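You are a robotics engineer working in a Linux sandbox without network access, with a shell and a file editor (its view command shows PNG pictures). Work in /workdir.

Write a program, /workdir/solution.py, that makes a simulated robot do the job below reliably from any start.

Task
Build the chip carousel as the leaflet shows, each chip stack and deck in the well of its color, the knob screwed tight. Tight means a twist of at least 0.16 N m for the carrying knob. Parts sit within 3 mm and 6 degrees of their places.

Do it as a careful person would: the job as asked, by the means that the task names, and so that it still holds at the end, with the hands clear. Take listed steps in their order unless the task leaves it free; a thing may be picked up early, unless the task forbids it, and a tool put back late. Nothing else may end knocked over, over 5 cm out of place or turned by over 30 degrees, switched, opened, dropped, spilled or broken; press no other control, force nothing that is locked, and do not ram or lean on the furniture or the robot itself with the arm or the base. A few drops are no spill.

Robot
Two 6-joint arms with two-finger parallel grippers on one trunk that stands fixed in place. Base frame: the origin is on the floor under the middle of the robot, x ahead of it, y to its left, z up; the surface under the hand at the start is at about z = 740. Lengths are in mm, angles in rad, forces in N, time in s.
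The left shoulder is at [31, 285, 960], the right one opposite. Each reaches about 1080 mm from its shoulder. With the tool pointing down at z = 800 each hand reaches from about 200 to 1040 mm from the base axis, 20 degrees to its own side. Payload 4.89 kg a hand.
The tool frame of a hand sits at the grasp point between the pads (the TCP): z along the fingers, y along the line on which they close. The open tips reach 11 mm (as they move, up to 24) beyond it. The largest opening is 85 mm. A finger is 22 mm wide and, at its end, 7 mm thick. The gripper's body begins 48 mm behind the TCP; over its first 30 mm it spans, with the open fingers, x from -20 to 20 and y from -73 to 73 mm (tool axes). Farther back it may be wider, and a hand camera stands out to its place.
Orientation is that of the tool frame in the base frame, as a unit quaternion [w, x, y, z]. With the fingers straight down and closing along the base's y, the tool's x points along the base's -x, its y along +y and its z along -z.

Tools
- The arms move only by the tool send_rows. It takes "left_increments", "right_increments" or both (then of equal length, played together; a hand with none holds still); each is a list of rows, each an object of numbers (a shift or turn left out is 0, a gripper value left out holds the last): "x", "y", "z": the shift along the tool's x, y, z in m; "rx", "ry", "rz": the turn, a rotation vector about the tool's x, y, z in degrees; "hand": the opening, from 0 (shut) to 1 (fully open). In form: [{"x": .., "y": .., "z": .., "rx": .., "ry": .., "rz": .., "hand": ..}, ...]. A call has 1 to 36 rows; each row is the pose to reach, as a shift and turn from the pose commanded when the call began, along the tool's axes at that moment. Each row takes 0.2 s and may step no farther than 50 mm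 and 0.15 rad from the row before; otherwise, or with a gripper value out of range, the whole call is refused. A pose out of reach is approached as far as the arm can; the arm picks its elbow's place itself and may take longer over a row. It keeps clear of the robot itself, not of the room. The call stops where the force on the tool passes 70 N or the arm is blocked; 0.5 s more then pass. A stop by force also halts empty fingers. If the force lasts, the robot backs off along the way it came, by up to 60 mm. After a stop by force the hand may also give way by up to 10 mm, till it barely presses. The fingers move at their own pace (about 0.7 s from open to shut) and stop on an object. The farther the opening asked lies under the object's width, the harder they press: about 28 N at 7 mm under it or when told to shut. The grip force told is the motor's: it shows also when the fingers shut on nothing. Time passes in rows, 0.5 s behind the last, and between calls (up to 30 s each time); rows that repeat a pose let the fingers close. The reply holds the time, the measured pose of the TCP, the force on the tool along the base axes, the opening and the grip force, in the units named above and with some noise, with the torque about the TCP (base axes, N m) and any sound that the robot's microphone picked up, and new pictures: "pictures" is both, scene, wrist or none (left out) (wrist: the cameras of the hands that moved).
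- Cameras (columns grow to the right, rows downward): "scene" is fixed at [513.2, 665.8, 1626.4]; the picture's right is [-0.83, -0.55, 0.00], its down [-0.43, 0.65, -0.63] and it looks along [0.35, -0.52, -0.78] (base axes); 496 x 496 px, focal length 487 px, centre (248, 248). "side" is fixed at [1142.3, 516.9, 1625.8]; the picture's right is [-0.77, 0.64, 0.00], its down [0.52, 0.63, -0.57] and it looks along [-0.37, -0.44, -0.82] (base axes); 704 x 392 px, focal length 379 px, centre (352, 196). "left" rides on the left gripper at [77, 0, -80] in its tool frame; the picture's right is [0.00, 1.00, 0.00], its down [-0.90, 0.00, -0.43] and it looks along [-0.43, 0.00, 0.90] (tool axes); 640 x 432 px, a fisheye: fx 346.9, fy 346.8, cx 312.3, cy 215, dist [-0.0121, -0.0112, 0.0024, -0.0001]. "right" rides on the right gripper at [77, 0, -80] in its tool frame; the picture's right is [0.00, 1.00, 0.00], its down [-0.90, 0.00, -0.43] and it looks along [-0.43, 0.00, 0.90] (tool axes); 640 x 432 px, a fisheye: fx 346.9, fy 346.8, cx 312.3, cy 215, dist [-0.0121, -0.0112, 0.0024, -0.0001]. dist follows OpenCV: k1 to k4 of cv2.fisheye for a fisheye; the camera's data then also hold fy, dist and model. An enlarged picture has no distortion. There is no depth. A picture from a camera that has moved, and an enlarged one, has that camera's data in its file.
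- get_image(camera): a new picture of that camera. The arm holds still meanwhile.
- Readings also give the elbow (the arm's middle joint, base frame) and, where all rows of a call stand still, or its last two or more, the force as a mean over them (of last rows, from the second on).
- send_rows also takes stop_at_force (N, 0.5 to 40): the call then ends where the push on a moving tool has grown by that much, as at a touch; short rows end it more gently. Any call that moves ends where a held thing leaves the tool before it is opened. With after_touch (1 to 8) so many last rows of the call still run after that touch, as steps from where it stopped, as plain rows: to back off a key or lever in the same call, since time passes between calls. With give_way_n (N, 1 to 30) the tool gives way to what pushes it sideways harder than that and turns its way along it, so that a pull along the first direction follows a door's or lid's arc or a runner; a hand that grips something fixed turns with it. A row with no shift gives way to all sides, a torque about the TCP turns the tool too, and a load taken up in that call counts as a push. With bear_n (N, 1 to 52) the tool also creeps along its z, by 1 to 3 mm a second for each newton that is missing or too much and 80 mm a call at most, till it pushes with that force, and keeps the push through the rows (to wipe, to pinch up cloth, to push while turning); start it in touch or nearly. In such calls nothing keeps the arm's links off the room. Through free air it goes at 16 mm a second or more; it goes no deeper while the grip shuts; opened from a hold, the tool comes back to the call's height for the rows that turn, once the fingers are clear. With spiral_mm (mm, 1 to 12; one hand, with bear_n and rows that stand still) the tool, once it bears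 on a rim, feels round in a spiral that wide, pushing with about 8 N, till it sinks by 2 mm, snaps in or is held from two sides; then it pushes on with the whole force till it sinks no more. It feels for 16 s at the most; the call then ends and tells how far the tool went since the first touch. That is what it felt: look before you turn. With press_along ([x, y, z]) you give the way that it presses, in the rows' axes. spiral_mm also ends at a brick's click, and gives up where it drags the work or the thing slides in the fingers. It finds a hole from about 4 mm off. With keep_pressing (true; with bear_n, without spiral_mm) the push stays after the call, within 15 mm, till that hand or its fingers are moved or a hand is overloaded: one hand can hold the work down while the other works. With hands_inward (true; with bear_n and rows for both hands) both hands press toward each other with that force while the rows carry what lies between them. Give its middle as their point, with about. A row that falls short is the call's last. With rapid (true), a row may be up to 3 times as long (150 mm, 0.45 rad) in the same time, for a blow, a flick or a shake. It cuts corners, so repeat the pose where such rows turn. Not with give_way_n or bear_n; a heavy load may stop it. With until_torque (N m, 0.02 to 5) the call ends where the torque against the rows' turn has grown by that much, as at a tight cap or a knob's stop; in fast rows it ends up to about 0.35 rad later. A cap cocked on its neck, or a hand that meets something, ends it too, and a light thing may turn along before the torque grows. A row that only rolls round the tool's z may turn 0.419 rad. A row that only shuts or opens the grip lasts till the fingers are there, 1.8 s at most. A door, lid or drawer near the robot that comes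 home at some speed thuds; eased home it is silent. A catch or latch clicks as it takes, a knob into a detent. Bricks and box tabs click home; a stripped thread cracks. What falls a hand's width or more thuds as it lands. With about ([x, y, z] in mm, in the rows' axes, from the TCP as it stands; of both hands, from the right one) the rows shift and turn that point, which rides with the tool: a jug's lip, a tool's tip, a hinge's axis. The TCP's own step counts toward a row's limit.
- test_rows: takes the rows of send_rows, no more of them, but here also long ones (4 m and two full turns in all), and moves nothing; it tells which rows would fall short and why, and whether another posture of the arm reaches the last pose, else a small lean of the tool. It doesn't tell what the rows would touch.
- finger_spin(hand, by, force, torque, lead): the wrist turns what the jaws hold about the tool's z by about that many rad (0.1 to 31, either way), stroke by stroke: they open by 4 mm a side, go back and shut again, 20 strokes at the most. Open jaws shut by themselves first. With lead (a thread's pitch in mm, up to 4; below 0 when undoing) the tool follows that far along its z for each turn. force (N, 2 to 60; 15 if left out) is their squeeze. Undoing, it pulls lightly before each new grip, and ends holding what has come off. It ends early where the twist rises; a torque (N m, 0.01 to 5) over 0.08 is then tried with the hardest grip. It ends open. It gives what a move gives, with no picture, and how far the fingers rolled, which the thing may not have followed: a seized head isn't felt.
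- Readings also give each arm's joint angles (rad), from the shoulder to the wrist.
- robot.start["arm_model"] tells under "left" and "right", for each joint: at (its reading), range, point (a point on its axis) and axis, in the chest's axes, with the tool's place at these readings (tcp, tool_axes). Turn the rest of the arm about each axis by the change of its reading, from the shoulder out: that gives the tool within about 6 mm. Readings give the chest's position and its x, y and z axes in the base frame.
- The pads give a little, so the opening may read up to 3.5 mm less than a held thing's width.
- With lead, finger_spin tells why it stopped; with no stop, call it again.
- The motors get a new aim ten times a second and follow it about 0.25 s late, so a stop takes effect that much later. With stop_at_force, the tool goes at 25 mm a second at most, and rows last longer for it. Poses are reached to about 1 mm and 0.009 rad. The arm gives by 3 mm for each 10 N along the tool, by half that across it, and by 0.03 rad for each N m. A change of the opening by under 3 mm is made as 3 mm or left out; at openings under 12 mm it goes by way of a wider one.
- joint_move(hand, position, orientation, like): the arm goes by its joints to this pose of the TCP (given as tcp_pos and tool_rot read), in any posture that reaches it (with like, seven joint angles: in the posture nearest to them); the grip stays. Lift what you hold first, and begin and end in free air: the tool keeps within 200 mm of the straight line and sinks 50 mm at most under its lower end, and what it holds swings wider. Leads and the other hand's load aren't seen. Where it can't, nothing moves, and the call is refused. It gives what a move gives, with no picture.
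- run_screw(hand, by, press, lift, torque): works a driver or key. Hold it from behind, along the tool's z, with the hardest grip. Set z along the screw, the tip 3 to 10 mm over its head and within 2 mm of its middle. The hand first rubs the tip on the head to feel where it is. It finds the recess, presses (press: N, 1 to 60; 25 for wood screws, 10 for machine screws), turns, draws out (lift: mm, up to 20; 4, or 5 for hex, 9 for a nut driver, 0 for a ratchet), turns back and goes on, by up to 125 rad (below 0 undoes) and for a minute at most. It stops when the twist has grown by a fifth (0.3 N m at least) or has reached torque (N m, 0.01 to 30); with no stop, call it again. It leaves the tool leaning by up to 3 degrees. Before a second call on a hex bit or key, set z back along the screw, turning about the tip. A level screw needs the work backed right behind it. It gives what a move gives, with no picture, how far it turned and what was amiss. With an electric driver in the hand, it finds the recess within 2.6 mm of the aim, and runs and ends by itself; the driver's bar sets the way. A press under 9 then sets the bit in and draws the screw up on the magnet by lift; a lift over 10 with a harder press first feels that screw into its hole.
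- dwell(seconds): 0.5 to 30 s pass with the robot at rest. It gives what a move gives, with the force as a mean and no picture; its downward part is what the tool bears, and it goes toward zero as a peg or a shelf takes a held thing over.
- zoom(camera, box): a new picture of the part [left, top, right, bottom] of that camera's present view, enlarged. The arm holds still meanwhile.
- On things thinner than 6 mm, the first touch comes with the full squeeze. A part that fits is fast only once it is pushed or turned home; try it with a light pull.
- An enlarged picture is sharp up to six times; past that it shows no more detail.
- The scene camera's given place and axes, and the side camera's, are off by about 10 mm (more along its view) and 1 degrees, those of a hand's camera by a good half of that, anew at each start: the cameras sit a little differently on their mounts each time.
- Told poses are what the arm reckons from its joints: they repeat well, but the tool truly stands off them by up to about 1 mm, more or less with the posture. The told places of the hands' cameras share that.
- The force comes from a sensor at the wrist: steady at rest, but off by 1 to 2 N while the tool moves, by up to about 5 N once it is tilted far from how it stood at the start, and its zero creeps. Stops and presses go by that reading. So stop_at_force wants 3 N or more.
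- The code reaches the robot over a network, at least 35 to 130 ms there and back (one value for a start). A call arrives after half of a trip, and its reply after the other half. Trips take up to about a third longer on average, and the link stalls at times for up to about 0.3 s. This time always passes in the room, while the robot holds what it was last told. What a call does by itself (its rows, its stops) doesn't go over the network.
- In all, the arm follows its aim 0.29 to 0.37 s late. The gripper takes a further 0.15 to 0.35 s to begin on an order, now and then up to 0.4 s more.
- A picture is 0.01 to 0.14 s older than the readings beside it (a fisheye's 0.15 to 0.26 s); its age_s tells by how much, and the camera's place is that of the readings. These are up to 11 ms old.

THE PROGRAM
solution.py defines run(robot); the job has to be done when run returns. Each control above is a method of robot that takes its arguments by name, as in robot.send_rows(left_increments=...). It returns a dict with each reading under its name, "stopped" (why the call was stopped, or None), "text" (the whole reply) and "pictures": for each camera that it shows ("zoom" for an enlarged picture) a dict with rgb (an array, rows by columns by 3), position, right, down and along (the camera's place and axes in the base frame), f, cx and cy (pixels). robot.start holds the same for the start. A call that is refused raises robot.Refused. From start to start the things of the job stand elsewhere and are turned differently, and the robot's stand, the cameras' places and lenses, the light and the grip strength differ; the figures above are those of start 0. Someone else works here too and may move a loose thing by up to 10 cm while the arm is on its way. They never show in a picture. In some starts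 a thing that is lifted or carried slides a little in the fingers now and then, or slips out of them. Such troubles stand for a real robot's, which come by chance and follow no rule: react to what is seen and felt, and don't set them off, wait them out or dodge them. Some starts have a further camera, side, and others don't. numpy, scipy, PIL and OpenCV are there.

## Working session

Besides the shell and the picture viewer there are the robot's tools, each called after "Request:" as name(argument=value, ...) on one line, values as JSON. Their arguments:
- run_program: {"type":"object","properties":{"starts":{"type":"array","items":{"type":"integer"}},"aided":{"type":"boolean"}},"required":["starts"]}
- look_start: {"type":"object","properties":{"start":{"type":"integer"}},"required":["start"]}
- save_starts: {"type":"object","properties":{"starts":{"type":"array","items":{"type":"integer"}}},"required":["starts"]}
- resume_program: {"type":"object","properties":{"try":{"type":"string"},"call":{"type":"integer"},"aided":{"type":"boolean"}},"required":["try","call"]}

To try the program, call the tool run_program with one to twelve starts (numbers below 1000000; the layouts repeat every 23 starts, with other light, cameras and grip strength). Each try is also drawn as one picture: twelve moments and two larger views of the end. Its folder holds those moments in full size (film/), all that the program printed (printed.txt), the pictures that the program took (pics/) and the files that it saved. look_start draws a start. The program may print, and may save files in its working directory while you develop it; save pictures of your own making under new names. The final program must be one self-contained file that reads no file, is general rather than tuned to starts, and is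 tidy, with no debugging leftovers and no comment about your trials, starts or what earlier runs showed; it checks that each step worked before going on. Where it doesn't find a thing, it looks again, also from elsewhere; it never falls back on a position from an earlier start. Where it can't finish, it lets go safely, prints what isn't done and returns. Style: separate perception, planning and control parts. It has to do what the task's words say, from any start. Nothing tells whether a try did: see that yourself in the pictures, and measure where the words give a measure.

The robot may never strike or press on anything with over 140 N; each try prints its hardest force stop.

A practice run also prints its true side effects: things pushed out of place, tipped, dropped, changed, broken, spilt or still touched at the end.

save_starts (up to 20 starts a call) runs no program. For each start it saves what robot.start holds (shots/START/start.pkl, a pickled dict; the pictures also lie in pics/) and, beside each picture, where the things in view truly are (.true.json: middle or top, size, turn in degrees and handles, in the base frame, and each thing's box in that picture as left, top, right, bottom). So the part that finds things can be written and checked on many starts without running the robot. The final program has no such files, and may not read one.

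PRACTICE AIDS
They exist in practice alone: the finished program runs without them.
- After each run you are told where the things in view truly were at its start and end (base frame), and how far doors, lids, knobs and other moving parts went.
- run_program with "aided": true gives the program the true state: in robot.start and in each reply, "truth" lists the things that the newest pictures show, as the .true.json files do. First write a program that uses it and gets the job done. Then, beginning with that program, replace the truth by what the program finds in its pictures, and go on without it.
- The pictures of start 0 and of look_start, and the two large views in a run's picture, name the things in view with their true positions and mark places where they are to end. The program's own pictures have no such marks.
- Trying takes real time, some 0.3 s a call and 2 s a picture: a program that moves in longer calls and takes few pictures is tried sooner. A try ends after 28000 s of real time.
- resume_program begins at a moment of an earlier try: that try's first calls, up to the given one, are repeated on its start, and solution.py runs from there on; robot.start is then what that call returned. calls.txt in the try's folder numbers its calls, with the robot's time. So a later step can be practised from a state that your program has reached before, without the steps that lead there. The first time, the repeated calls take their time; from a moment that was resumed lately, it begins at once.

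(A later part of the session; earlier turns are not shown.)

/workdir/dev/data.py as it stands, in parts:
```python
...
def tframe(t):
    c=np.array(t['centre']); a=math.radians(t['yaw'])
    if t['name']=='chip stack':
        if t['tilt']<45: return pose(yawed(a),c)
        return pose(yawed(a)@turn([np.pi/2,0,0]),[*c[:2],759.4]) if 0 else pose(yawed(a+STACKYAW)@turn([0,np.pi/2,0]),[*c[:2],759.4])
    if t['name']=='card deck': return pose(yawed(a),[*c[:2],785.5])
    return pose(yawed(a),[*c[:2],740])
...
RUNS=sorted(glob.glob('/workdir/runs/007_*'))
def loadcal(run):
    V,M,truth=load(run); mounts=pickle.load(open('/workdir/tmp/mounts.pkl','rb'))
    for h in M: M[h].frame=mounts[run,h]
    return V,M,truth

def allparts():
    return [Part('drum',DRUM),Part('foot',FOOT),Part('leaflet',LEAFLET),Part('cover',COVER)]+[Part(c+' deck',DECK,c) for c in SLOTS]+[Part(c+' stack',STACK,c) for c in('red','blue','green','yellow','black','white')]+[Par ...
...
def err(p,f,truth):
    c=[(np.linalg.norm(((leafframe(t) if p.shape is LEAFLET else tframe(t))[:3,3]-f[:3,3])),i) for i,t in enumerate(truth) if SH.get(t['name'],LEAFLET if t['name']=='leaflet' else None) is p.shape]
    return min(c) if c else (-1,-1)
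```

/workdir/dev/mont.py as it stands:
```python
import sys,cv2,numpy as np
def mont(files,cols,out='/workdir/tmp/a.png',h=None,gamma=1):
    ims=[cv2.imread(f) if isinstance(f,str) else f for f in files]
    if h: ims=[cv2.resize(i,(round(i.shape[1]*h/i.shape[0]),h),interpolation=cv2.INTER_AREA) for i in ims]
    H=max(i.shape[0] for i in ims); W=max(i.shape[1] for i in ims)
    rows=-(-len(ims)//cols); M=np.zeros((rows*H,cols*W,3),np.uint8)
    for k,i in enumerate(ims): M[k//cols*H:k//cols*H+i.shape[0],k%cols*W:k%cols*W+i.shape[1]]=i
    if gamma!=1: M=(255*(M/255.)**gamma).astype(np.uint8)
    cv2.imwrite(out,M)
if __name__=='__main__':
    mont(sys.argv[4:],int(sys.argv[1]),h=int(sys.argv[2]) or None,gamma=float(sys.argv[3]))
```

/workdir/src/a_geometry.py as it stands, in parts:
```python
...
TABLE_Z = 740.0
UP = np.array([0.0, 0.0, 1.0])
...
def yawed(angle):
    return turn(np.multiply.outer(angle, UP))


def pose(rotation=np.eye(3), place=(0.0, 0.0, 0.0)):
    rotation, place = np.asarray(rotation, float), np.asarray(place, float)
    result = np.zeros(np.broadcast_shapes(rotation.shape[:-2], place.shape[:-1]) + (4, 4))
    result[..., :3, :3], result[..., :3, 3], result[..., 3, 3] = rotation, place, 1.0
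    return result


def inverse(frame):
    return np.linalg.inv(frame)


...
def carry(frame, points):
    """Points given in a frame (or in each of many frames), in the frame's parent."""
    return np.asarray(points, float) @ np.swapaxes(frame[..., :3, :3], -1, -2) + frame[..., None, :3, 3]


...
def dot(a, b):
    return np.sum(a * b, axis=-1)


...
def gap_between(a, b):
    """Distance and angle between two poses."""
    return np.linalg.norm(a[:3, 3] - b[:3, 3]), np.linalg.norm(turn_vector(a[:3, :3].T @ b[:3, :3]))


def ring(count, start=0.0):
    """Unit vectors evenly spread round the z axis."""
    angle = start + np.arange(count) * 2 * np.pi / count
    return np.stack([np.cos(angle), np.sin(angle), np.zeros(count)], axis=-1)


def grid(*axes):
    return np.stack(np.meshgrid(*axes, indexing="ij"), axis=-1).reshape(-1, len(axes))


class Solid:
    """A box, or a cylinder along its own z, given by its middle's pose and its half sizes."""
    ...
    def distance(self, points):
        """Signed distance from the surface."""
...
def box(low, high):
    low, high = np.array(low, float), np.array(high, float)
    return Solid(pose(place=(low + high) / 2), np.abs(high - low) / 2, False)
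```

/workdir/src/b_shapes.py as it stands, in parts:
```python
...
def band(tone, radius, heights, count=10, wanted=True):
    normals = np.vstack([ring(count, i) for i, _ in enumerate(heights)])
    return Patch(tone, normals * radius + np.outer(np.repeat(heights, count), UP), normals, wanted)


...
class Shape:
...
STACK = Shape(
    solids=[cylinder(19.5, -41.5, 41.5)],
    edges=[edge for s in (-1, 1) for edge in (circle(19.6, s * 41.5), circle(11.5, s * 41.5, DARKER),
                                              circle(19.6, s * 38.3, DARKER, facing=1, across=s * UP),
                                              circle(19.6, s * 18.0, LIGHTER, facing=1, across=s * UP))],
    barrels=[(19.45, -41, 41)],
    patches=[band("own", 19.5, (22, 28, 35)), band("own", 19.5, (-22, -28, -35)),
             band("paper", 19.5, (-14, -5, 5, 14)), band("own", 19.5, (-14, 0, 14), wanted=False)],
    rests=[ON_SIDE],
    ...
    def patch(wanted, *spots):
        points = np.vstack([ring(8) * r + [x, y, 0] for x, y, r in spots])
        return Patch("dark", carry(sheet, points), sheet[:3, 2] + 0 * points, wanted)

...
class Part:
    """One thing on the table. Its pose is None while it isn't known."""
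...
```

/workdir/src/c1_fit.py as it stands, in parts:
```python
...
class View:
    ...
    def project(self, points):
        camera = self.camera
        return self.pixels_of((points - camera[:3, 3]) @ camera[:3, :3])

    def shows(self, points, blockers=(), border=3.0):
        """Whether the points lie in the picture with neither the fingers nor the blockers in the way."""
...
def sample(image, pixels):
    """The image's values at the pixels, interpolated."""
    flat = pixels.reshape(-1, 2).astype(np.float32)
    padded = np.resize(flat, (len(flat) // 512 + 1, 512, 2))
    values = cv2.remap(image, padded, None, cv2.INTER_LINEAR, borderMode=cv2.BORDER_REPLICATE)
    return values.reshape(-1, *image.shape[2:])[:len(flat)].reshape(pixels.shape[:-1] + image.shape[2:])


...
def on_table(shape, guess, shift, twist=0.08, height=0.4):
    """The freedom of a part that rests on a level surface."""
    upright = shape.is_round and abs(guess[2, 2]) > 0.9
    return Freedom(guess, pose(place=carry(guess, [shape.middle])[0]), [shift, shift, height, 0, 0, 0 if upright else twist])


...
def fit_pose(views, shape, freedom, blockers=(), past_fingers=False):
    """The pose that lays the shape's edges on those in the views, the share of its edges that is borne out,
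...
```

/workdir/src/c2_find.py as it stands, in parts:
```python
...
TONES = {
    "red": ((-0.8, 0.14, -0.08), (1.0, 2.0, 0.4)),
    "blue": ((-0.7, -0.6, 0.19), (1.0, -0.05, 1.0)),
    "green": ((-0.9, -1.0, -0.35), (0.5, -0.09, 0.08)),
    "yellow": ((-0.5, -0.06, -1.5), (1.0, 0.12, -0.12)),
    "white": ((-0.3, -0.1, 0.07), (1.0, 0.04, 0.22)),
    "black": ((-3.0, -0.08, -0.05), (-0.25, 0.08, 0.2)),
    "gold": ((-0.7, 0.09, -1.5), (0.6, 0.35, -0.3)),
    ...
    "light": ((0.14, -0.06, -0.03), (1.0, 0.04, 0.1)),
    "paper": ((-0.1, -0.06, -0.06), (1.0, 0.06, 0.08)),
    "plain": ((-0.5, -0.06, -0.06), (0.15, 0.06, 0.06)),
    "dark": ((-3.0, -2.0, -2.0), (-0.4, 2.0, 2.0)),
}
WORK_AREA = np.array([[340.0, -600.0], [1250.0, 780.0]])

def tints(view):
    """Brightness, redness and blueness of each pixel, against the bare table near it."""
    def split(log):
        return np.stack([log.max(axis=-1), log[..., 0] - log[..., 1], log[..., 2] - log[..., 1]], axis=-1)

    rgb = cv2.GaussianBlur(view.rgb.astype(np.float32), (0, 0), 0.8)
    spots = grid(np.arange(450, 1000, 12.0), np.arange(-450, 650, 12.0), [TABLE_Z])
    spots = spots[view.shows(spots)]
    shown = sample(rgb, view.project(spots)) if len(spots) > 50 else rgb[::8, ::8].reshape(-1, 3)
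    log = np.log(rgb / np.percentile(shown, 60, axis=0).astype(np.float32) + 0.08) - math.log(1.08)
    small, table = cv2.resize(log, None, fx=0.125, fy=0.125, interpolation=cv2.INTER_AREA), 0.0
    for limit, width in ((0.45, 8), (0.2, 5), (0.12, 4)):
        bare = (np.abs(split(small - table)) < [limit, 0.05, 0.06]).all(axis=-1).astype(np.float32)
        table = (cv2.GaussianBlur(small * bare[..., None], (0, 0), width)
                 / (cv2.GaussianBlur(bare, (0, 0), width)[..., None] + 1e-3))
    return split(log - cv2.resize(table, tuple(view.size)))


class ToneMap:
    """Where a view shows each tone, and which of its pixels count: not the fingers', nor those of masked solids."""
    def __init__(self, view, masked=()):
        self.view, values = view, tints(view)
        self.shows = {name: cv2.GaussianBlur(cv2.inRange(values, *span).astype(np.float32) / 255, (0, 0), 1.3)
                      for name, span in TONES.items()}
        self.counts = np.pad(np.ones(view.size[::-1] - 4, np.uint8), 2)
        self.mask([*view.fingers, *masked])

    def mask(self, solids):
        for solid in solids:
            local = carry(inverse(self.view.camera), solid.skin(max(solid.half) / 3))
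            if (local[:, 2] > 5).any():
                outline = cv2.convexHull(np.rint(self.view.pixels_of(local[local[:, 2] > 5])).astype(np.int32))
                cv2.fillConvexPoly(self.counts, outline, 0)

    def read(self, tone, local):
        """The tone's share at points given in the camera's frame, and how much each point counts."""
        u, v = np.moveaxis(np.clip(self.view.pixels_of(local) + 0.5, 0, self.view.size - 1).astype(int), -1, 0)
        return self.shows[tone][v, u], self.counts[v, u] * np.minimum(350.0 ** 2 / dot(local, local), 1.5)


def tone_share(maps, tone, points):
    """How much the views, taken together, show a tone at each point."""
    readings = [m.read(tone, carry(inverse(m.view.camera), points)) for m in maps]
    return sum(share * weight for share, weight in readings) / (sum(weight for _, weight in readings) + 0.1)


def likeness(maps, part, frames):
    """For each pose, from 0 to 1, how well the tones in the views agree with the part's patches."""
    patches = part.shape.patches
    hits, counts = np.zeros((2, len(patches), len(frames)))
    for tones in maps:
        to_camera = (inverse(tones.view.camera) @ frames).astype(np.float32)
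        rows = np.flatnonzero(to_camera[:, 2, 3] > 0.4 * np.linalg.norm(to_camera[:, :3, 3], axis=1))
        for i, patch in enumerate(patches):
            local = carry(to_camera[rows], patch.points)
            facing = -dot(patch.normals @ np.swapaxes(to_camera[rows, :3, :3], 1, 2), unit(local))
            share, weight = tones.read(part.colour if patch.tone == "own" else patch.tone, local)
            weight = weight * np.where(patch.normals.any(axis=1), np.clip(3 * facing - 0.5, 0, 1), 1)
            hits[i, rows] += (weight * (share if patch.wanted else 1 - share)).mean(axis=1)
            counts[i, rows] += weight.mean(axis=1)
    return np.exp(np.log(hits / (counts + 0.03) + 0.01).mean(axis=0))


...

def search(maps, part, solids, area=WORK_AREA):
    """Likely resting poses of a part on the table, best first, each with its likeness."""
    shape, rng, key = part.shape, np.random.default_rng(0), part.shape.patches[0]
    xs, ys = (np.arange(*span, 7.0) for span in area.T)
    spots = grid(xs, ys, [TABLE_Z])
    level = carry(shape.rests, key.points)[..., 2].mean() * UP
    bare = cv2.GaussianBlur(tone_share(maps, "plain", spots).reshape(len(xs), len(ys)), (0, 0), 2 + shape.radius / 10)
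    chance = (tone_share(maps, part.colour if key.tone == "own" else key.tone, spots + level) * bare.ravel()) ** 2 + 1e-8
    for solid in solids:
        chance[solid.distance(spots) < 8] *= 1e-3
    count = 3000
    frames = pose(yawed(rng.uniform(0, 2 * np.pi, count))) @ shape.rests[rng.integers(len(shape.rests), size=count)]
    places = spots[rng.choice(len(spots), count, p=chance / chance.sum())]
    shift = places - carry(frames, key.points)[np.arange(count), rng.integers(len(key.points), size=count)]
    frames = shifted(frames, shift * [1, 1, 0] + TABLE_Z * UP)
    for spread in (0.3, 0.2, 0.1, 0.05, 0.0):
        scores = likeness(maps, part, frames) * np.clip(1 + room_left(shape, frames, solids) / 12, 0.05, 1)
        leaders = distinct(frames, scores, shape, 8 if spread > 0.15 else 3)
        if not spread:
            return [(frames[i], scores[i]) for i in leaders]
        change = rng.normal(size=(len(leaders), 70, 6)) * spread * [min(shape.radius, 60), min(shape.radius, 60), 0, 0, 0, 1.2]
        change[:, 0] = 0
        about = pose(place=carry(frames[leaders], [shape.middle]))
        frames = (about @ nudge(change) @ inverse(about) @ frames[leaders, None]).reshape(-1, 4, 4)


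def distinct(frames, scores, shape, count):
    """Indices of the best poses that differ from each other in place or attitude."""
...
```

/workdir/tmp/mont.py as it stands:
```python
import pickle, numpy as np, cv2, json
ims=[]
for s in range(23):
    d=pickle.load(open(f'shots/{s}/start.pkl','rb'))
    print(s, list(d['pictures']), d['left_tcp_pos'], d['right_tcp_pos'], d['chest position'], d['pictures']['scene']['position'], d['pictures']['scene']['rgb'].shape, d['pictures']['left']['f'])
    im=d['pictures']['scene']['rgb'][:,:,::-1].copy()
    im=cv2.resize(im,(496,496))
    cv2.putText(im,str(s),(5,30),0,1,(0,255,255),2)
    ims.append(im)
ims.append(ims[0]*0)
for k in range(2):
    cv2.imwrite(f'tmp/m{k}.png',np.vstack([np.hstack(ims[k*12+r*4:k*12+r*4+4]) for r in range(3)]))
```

View /workdir/tmp/a.png

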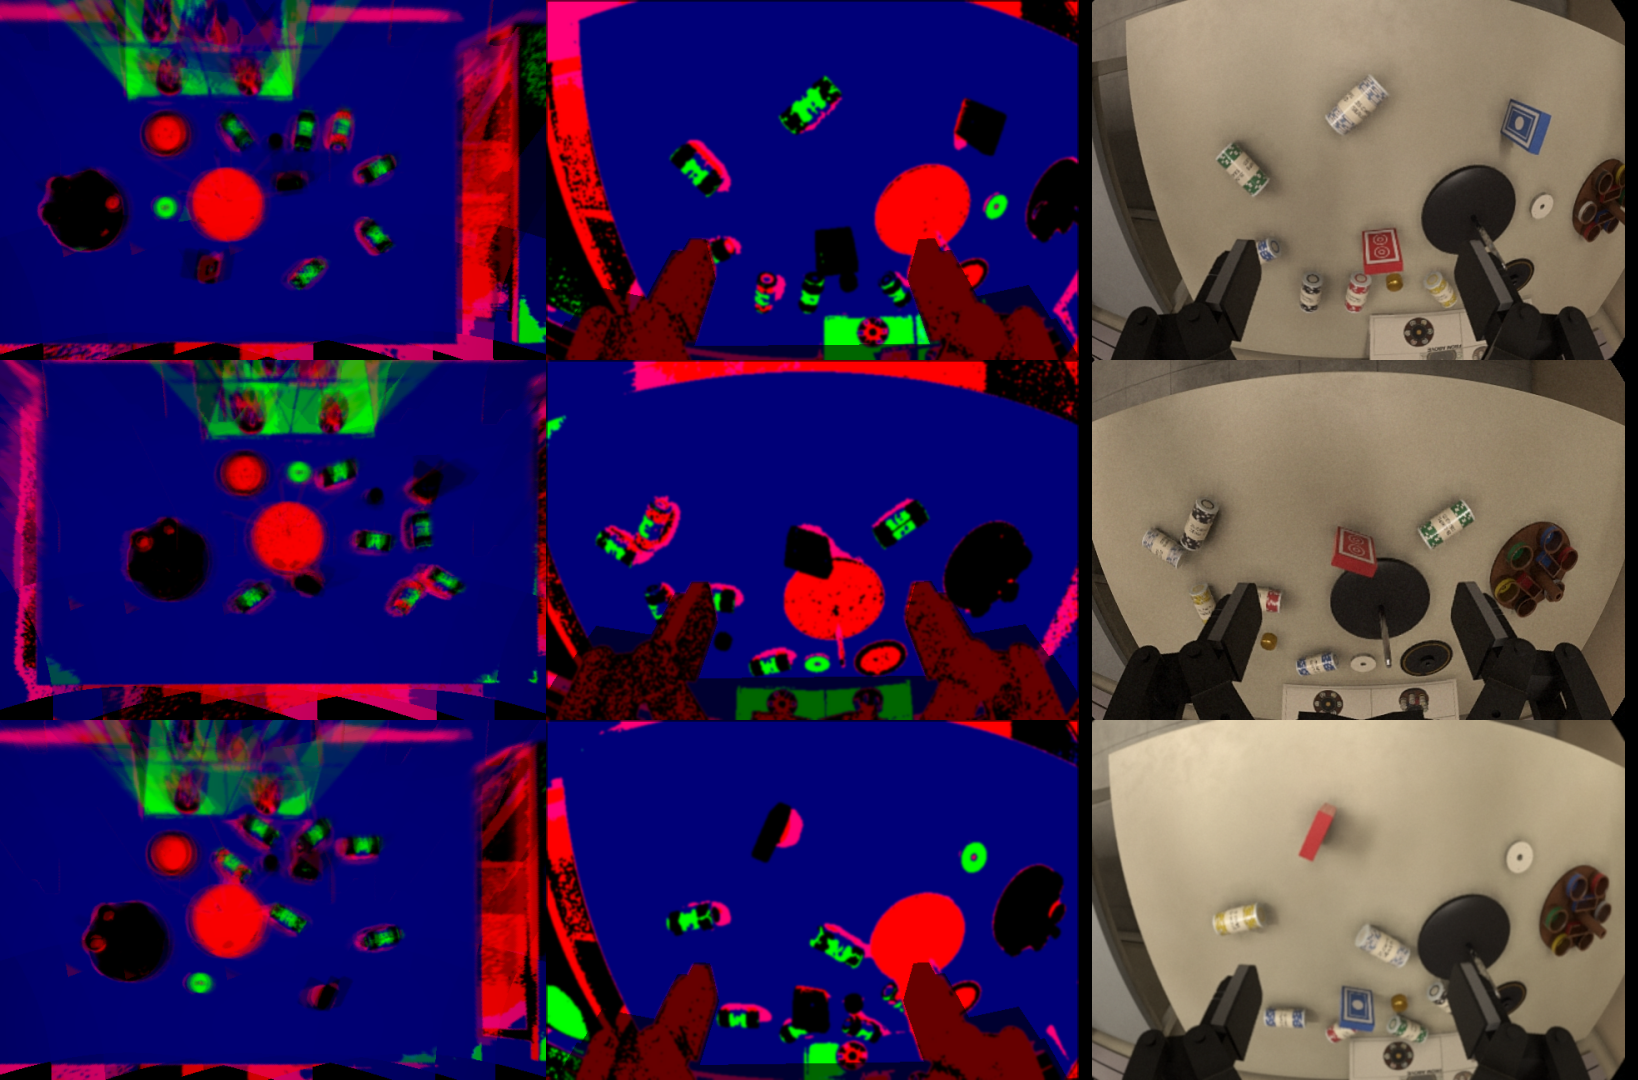

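```bash
cd /workdir && python - <<'E'
s=open('src/c2_find.py').read()
s=s.replace('"black": ((-3.0, -0.08, -0.05), (-0.25, 0.08, 0.2))','"black": ((-3.0, -0.08, -0.05), (-0.33, 0.08, 0.2))')
s=s.replace('"paper": ((-0.1, -0.06, -0.06)','"paper": ((0.03, -0.06, -0.06)')
s=s.replace('"plain": ((-0.5, -0.06, -0.06), (0.15, 0.06, 0.06))','"plain": ((-0.3, -0.05, -0.05), (0.15, 0.05, 0.05))')
s=s.replace('WORK_AREA = np.array([[340.0, -600.0], [1250.0, 780.0]])','''FIELD = grid(np.arange(300.0, 1300.0, 6.0), np.arange(-800.0, 900.0, 6.0), [TABLE_Z])
# The way in which each well's colour differs from the drum's wood, in redness and blueness.
WELL_HUES = {"white": (-0.4, 0.3), "red": (1.0, 0.1), "blue": (-0.4, 1.0), "green": (-1.0, -0.2), "yellow": (0.0, -1.0),
             "black": (0.0, 0.0)}''')
s=s.replace('''        self.view, values = view, tints(view)
        self.shows = {name: cv2.GaussianBlur(cv2.inRange(values, *span).astype(np.float32) / 255, (0, 0), 1.3)
                      for name, span in TONES.items()}''','''        self.view, values = view, tints(view)
        self.shows = {name: cv2.GaussianBlur(cv2.inRange(values, *span).astype(np.float32) / 255, (0, 0), 1.3)
                      for name, span in TONES.items()}
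        self.shows.update(redness=values[..., 1], blueness=values[..., 2])''')
a=s.index('def search('); b=s.index('    count = 3000')
s=s[:a]+'''def find_table(maps):
    """The space over the table top, as a box."""
    bare = (tone_share(maps, "plain", FIELD) > 0.7).reshape(len(np.unique(FIELD[:, 0])), -1).astype(np.uint8)
    labels = cv2.connectedComponents(cv2.morphologyEx(bare, cv2.MORPH_OPEN, np.ones((7, 7))))[1].ravel()
    top = FIELD[labels == np.bincount(labels)[1:].argmax() + 1]
    middle, size, degrees = cv2.minAreaRect(top[:, :2].astype(np.float32))
    return Solid(pose(yawed(math.radians(degrees)), [*middle, TABLE_Z]), [size[0] / 2, size[1] / 2, 1000], False)


def search(maps, part, solids, spots):
    """Likely poses of a part that rests on the table near the spots, best first, each with its likeness."""
    shape, rng, key = part.shape, np.random.default_rng(0), part.shape.patches[0]
    level = carry(shape.rests, key.points)[..., 2].mean() * UP
    chance = tone_share(maps, part.colour if key.tone == "own" else key.tone, spots + level) ** 2 + 1e-8
    for solid in solids:
        chance[solid.distance(spots) < 8] *= 1e-3
'''+s[b:]
s+='''

def turned_by_colour(maps, frame):
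    """The drum's pose, turned so that its wells' colours lie where the views show them."""
    frames = frame @ pose(yawed(np.radians(np.arange(0, 360, 3))))
    scores = 0
    for colour, at in WELLS.items():
        points = carry(frames, np.vstack([ring(8) * r + [*at, z] for r, z in ((6, 20), (14, 30))]))
        scores += np.dot(WELL_HUES[colour], [tone_share(maps, hue, points).mean(axis=1) for hue in ("redness", "blueness")])
    return frames[scores.argmax()]
'''
open('src/c2_find.py','w').write(s)
E
cat > tmp/t8.py <<'E'
exec(open('/workdir/dev/data.py').read())
for r in RUNS[:int(sys.argv[1])]:
    V,M,truth=loadcal(r); t0=time.time(); maps=[ToneMap(V[k]) for k in V if k.startswith('survey')]
    solids=[]; out=[]; tb=find_table(maps); spots=FIELD[tb.distance(FIELD)<-15]; out.append(str(spots.min(0)[:2])+str(spots.max(0)[:2]))
    for p in allparts():
        res=search(maps,p,solids,spots); p.frame=res[0][0]; solids+=p.solids
        if p.shape is LEAFLET:
            for m in maps: m.mask(p.solids)
        e=[err(p,f,truth)[0] for f,s in res]
        if p.shape is DRUM: out.append('yaw %.0f'%np.degrees(gap_between(turned_by_colour(maps,p.frame),tframe(truth[err(p,p.frame,truth)[1]]))[1]))
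        if p.name in('foot','black stack','white stack','race'): out.append(f'{p.name[:8]} {e[0]:.0f}/{res[0][1]:.2f}/{max([0]+[s for (f,s),x in zip(res,e) if x>30]):.2f}')
        elif e[0]>8 and p.shape is not KNOB: out.append(f'!!{p.name} {e[0]:.0f}')
    print(r[-2:],f'{time.time()-t0:.0f}s',' | '.join(out))
E
python tmp/t8.py 12; cat > tmp/t10.py <<'E'
exec(open('/workdir/dev/data.py').read())
ims=[]
for r in RUNS[:6]:
    V,M,truth=loadcal(r)
    for k,v in V.items():
        if k.startswith('near') and v.t['name']=='chip stack':
            f,s,n=fit_pose([v],STACK,on_table(STACK,tframe(v.t),3,.15))
            e=carry(inverse(f),[v.eye])[0]; a=math.atan2(e[1],e[0])+np.linspace(-1.25,1.25,125)
            P=np.stack(np.broadcast_arrays(19.6*np.cos(a)[None],19.6*np.sin(a)[None],np.linspace(20,-20,101)[:,None]),-1)
            ims.append(sample(v.rgb,v.project(carry(f,P.reshape(-1,3)))).reshape(101,125,3)[:,:,::-1])
mont(ims,9,h=151)
E
python tmp/t10.py
```

```text
24 9s [ 312. -782.][1278.  898.] | yaw 2 | foot 2/0.95/0.00 | black st 2/0.66/0.46 | white st 2/0.82/0.00 | race 4/0.94/0.71
25 7s [ 312. -734.][1146.  820.] | yaw 1 | foot 1/0.97/0.00 | black st 1/0.72/0.00 | white st 3/0.85/0.00 | race 1/0.97/0.54
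26 9s [ 390. -452.][1278.  880.] | yaw 1 | foot 2/0.97/0.00 | black st 2/0.68/0.00 | white st 1/0.77/0.00 | race 1/0.96/0.57
27 8s [ 348. -710.][1278.  880.] | yaw 0 | foot 2/0.93/0.75 | black st 2/0.70/0.00 | white st 582/0.58/0.58 | race 2/0.94/0.70
28 8s [ 336. -638.][1284.  898.] | yaw 2 | foot 1/0.97/0.00 | black st 2/0.71/0.00 | white st 0/0.78/0.54 | race 1/0.94/0.63
29 8s [ 342. -776.][1242.  886.] | yaw 2 | foot 4/0.96/0.00 | black st 30/0.46/0.46 | white st 2/0.79/0.57 | race 1/0.98/0.61
30 8s [ 306. -722.][1278.  694.] | yaw 1 | foot 1/0.89/0.82 | black st 220/0.47/0.47 | white st 3/0.72/0.00 | race 0/0.92/0.54
31 8s [ 324. -722.][1248.  880.] | yaw 1 | foot 3/0.95/0.00 | black st 1/0.68/0.46 | white st 2/0.79/0.59 | race 2/0.94/0.59
32 8s [ 300. -698.][1284.  898.] | yaw 2 | foot 2/0.97/0.74 | black st 105/0.46/0.46 | white st 2/0.81/0.55 | race 2/0.96/0.60
38 8s [ 330. -728.][1278.  880.] | yaw 2 | foot 1/0.95/0.00 | black st 426/0.43/0.43 | white st 1/0.78/0.62 | race 2/0.95/0.64
40 9s [ 432. -512.][1278.  886.] | yaw 1 | foot 1/0.94/0.00 | black st 350/0.43/0.43 | white st 4/0.70/0.00 | race 4/0.73/0.58
41 9s [ 330. -782.][1278.  880.] | yaw 0 | foot 3/0.90/0.00 | black st 26/0.47/0.43 | white st 1/0.80/0.49 | race 3/0.95/0.61
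```

View /workdir/tmp/a.png

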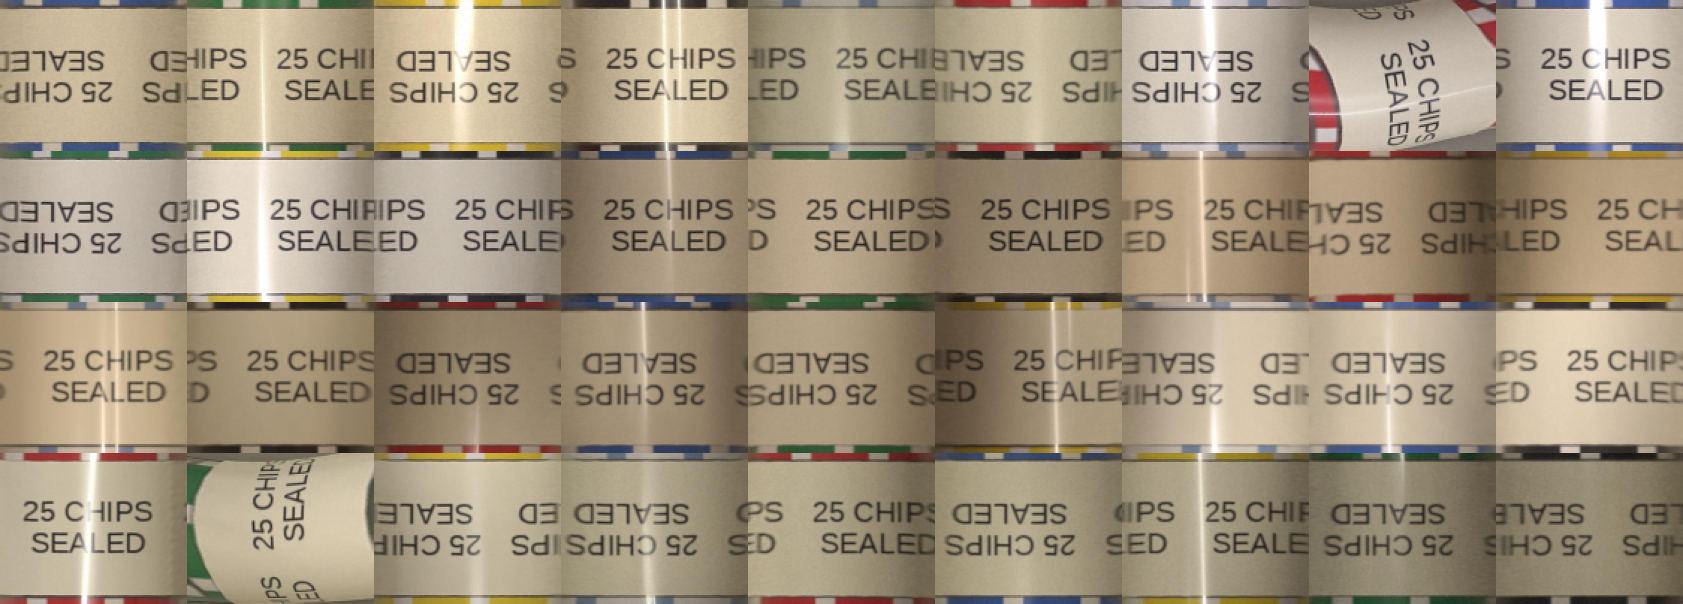

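```bash
cd /workdir && python - <<'E'
s=open('src/c2_find.py').read()
s=s.replace('FIELD = grid(np.arange(300.0, 1300.0, 6.0), np.arange(-800.0, 900.0, 6.0), [TABLE_Z])','FIELD_AXES = np.arange(330.0, 1230.0, 6.0), np.arange(-600.0, 800.0, 6.0)\nFIELD = grid(*FIELD_AXES, [TABLE_Z])')
s=s.replace("cv2.resize(table, tuple(view.size)))","cv2.resize(np.maximum(table, -0.25), tuple(view.size)))")
s=s.replace('"paper": ((0.03,','"paper": ((-0.03,').replace('(-0.33, 0.08, 0.2))','(-0.28, 0.08, 0.2))')
a=s.index('def find_table('); b=s.index('    count = 3000')
s=s[:a]+'''def promise(maps, part):
    """For each spot of the field, how much of the part's tones the views show there, all together."""
    shape, result = part.shape, 1.0
    level = carry(shape.rests, shape.patches[0].points)[..., 2].mean() * UP
    for i, tone in enumerate(dict.fromkeys(part.tone_of(p) for p in shape.patches if np.all(p.wanted))):
        share = tone_share(maps, tone, FIELD + level).reshape([len(axis) for axis in FIELD_AXES])
        result = result * cv2.GaussianBlur(share, (0, 0), shape.radius / 20 if i else 1).ravel() ** 2
    return result


def search(maps, part, solids, allowed=True):
    """Likely poses of a part that rests on the table at the allowed spots, best first, each with its likeness."""
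    shape, rng, key, spots = part.shape, np.random.default_rng(0), part.shape.patches[0], FIELD
    chance = promise(maps, part) * allowed + 1e-12
    for solid in solids:
        chance[solid.distance(spots) < 8] *= 1e-3
'''+s[b:]
s=s.replace('tones.read(part.colour if patch.tone == "own" else patch.tone, local)','tones.read(part.tone_of(patch), local)')
s=s.replace('(share if patch.wanted else 1 - share)','np.where(patch.wanted, share, 1 - share)')
s+='''

def label_lead(view, frame):
    """Above 0 where a stack's label reads upright in its frame: of the two lines, the upper is the longer."""
    eye = carry(inverse(frame), [view.eye])[0]
    around = ring(240, math.atan2(eye[1], eye[0]) - np.pi / 3)[:80] * 19.6
    points = carry(frame, np.vstack([around + z * UP for z in (2, 3, 4, 5, 6, -2, -3, -4, -5, -6, 11, -11)]))
    if not view.shows(points).all():
        return 0.0
    tone = sample(view.tone, view.project(points)).sum(axis=-1).reshape(12, 80)
    ink = np.maximum(0.97 - tone[:10] / tone[10:].min(axis=0), 0).reshape(2, 5, 80).mean(axis=1)
    upper, lower = sum(np.roll(ink, k, axis=1) for k in range(22)).min(axis=1) / (22 * ink.mean() + 1e-6)
    return upper - lower
'''
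open('src/c2_find.py','w').write(s)
s=open('src/b_shapes.py').read()
s+='''
    def tone_of(self, patch):
        return self.colour if patch.tone == "own" else patch.tone
'''
open('src/b_shapes.py','w').write(s)
s=open('tmp/t8.py').read()
s=s.replace("; tb=find_table(maps); spots=FIELD[tb.distance(FIELD)<-15]; out.append(str(spots.min(0)[:2])+str(spots.max(0)[:2]))","").replace(",spots)",")")
open('tmp/t8.py','w').write(s)
E
python tmp/t8.py 12; cat > tmp/t10.py <<'E'
exec(open('/workdir/dev/data.py').read())
o=[]
for r in RUNS:
    V,M,truth=loadcal(r)
    for k,v in V.items():
        if k.startswith('near') and v.t['name']=='chip stack':
            f,s,n=fit_pose([v],STACK,on_table(STACK,tframe(v.t),3,.15))
            o.append(label_lead(v,f) if s>.5 else np.nan)
print(np.array(o).reshape(-1,9))
E
python tmp/t10.py
```

```text
24 9s yaw 0 | foot 2/0.95/0.00 | black st 4/0.70/0.50 | white st 1/0.84/0.00 | race 3/0.94/0.71
25 9s yaw 0 | foot 2/0.98/0.00 | black st 2/0.76/0.00 | white st 2/0.86/0.00 | race 1/0.97/0.00
26 9s yaw 2 | foot 1/0.97/0.76 | black st 1/0.73/0.64 | white st 1/0.80/0.00 | race 1/0.96/0.63
27 9s yaw 2 | foot 0/0.93/0.79 | black st 1/0.75/0.58 | white st 2/0.81/0.00 | race 2/0.94/0.70
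28 9s yaw 1 | foot 1/0.97/0.00 | black st 1/0.75/0.00 | white st 1/0.81/0.00 | race 1/0.94/0.62
29 9s yaw 0 | foot 4/0.96/0.00 | black st 2/0.75/0.54 | white st 1/0.81/0.00 | race 1/0.98/0.55
30 8s yaw 2 | foot 3/0.90/0.82 | black st 1/0.73/0.50 | white st 2/0.75/0.00 | race 1/0.92/0.53
31 9s yaw 2 | foot 2/0.96/0.00 | black st 27/0.49/0.49 | white st 2/0.81/0.00 | race 1/0.94/0.55
32 10s yaw 2 | foot 1/0.98/0.80 | black st 3/0.70/0.53 | white st 3/0.83/0.00 | race 1/0.97/0.57
38 9s yaw 0 | foot 2/0.96/0.00 | black st 1/0.70/0.52 | white st 2/0.80/0.00 | race 2/0.95/0.61
40 10s yaw 2 | foot 0/0.95/0.00 | !!red deck 9 | black st 58/0.51/0.51 | white st 4/0.72/0.00 | race 4/0.72/0.59
41 9s yaw 0 | foot 3/0.91/0.78 | black st 3/0.72/0.50 | white st 1/0.82/0.53 | race 3/0.95/0.55
[[-0.39  0.37 -0.47  0.31  0.29 -0.36 -0.32   nan  0.35]
 [-0.35  0.34  0.35  0.41  0.32  0.26  0.32 -0.4   0.38]
 [ 0.35  0.32 -0.37 -0.38 -0.29  0.4  -0.17 -0.4   0.35]
 [ 0.45   nan -0.33 -0.38  0.36 -0.32  0.35 -0.42 -0.38]
 [ 0.34 -0.46  0.47  0.34  0.33  0.28 -0.3    nan  0.35]
 [-0.25  0.36 -0.39 -0.34  0.47  0.39 -0.39  0.35  0.44]
 [-0.31 -0.4  -0.38  0.37  0.35  0.4   0.37  0.37 -0.45]
 [ 0.34  0.32  0.36  0.35 -0.45 -0.36 -0.34  0.38 -0.38]]
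```

```bash
cd /workdir && python - <<'E'
s=open('src/b_shapes.py').read()
s=s.replace('''    patches=[band("own", 19.5, (22, 28, 35)), band("own", 19.5, (-22, -28, -35)),
             band("paper", 19.5, (-14, -5, 5, 14)), band("own", 19.5, (-14, 0, 14), wanted=False)],''','''    patches=[band("paper", 19.5, (-14, -8, 8, 14)), band("own", 19.5, (22, 28, 35)),
             band("own", 19.5, (-22, -28, -35)), band("own", 19.5, (-14, 14), wanted=False)],''')
open('src/b_shapes.py','w').write(s)
s=open('src/c2_find.py').read()
s=s.replace("shape.radius / 20 if i else 1).ravel() ** 2","shape.radius / 16 if i else 1).ravel() ** 3")
s=s.replace("+ 1e-12\n    for solid","+ 1e-16\n    for solid")
s=s.replace("distinct(frames, scores, shape, 8 if spread > 0.15 else 3)","distinct(frames, scores, shape, 3 + int(40 * spread))")
open('src/c2_find.py','w').write(s)
E
python tmp/t8.py 12
```

```text
24 11s yaw 0 | foot 1/0.95/0.00 | black st 2/0.70/0.55 | white st 2/0.84/0.00 | race 4/0.94/0.71
25 10s yaw 4 | foot 2/0.98/0.00 | black st 1/0.78/0.00 | white st 3/0.87/0.00 | race 1/0.97/0.00
26 10s yaw 1 | foot 1/0.97/0.76 | black st 0/0.74/0.63 | white st 1/0.81/0.00 | race 1/0.96/0.62
27 11s yaw 1 | foot 1/0.93/0.79 | black st 1/0.76/0.57 | white st 1/0.82/0.00 | race 2/0.94/0.70
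28 10s yaw 2 | foot 1/0.98/0.78 | black st 2/0.77/0.49 | white st 0/0.81/0.00 | race 1/0.94/0.62
29 10s yaw 0 | foot 3/0.96/0.00 | black st 1/0.75/0.56 | white st 2/0.82/0.00 | race 1/0.98/0.55
30 11s yaw 1 | foot 2/0.90/0.83 | black st 2/0.75/0.50 | white st 5/0.77/0.00 | race 1/0.92/0.53
31 11s yaw 1 | foot 2/0.96/0.00 | black st 1/0.73/0.50 | white st 2/0.81/0.00 | race 2/0.94/0.56
32 11s yaw 1 | foot 0/0.98/0.81 | black st 94/0.52/0.52 | white st 1/0.85/0.00 | race 2/0.97/0.57
38 11s yaw 1 | foot 2/0.96/0.00 | black st 0/0.71/0.52 | white st 1/0.80/0.00 | race 1/0.95/0.60
40 11s yaw 1 | foot 1/0.95/0.73 | black st 207/0.52/0.52 | white st 5/0.71/0.50 | race 5/0.73/0.60
41 11s yaw 2 | foot 3/0.91/0.77 | black st 3/0.71/0.50 | white st 2/0.82/0.53 | race 3/0.95/0.55
```

```bash
cd /workdir && cat > tmp/t9.py <<'E'
exec(open('/workdir/dev/data.py').read())
ims=[]
for r in [r for r in RUNS if r[-2:] in('32','40')]:
    V,M,truth=loadcal(r); maps=[ToneMap(V[k]) for k in V if k.startswith('survey')]
    p=Part('b',STACK,'black'); F=np.array([tframe(t) for t in truth if t['name']=='chip stack']); print(likeness(maps,p,F),F[:,:2,3].round().tolist())
    pr=promise(maps,p).reshape(len(FIELD_AXES[0]),-1); print(pr.sum(),[pr.ravel()[np.linalg.norm(FIELD[:,:2]-f[:2,3],axis=1)<25].sum().round(3) for f in F])
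    ims.append(cv2.cvtColor((255*(pr/pr.max())[::-1,::-1]**.5).astype(np.uint8),8))
    for m in (maps[2],maps[5]): ims.append(m.view.rgb[:,:,::-1])
mont(ims,3,h=400)
E
python tmp/t9.py
```

```text
[0.23 0.13 0.22 0.16 0.1  0.7 ] [[751.0, -24.0], [969.0, -69.0], [682.0, -127.0], [921.0, 75.0], [833.0, -139.0], [844.0, -280.0]]
6.05456280253043 [np.float64(0.003), np.float64(0.003), np.float64(0.007), np.float64(0.003), np.float64(0.002), np.float64(0.048)]
[0.23 0.14 0.17 0.17 0.13 0.62] [[875.0, 101.0], [985.0, 55.0], [734.0, 91.0], [790.0, 1.0], [697.0, -72.0], [611.0, 196.0]]
5.71924596003197 [np.float64(0.001), np.float64(0.001), np.float64(0.001), np.float64(0.001), np.float64(0.001), np.float64(0.012)]
```

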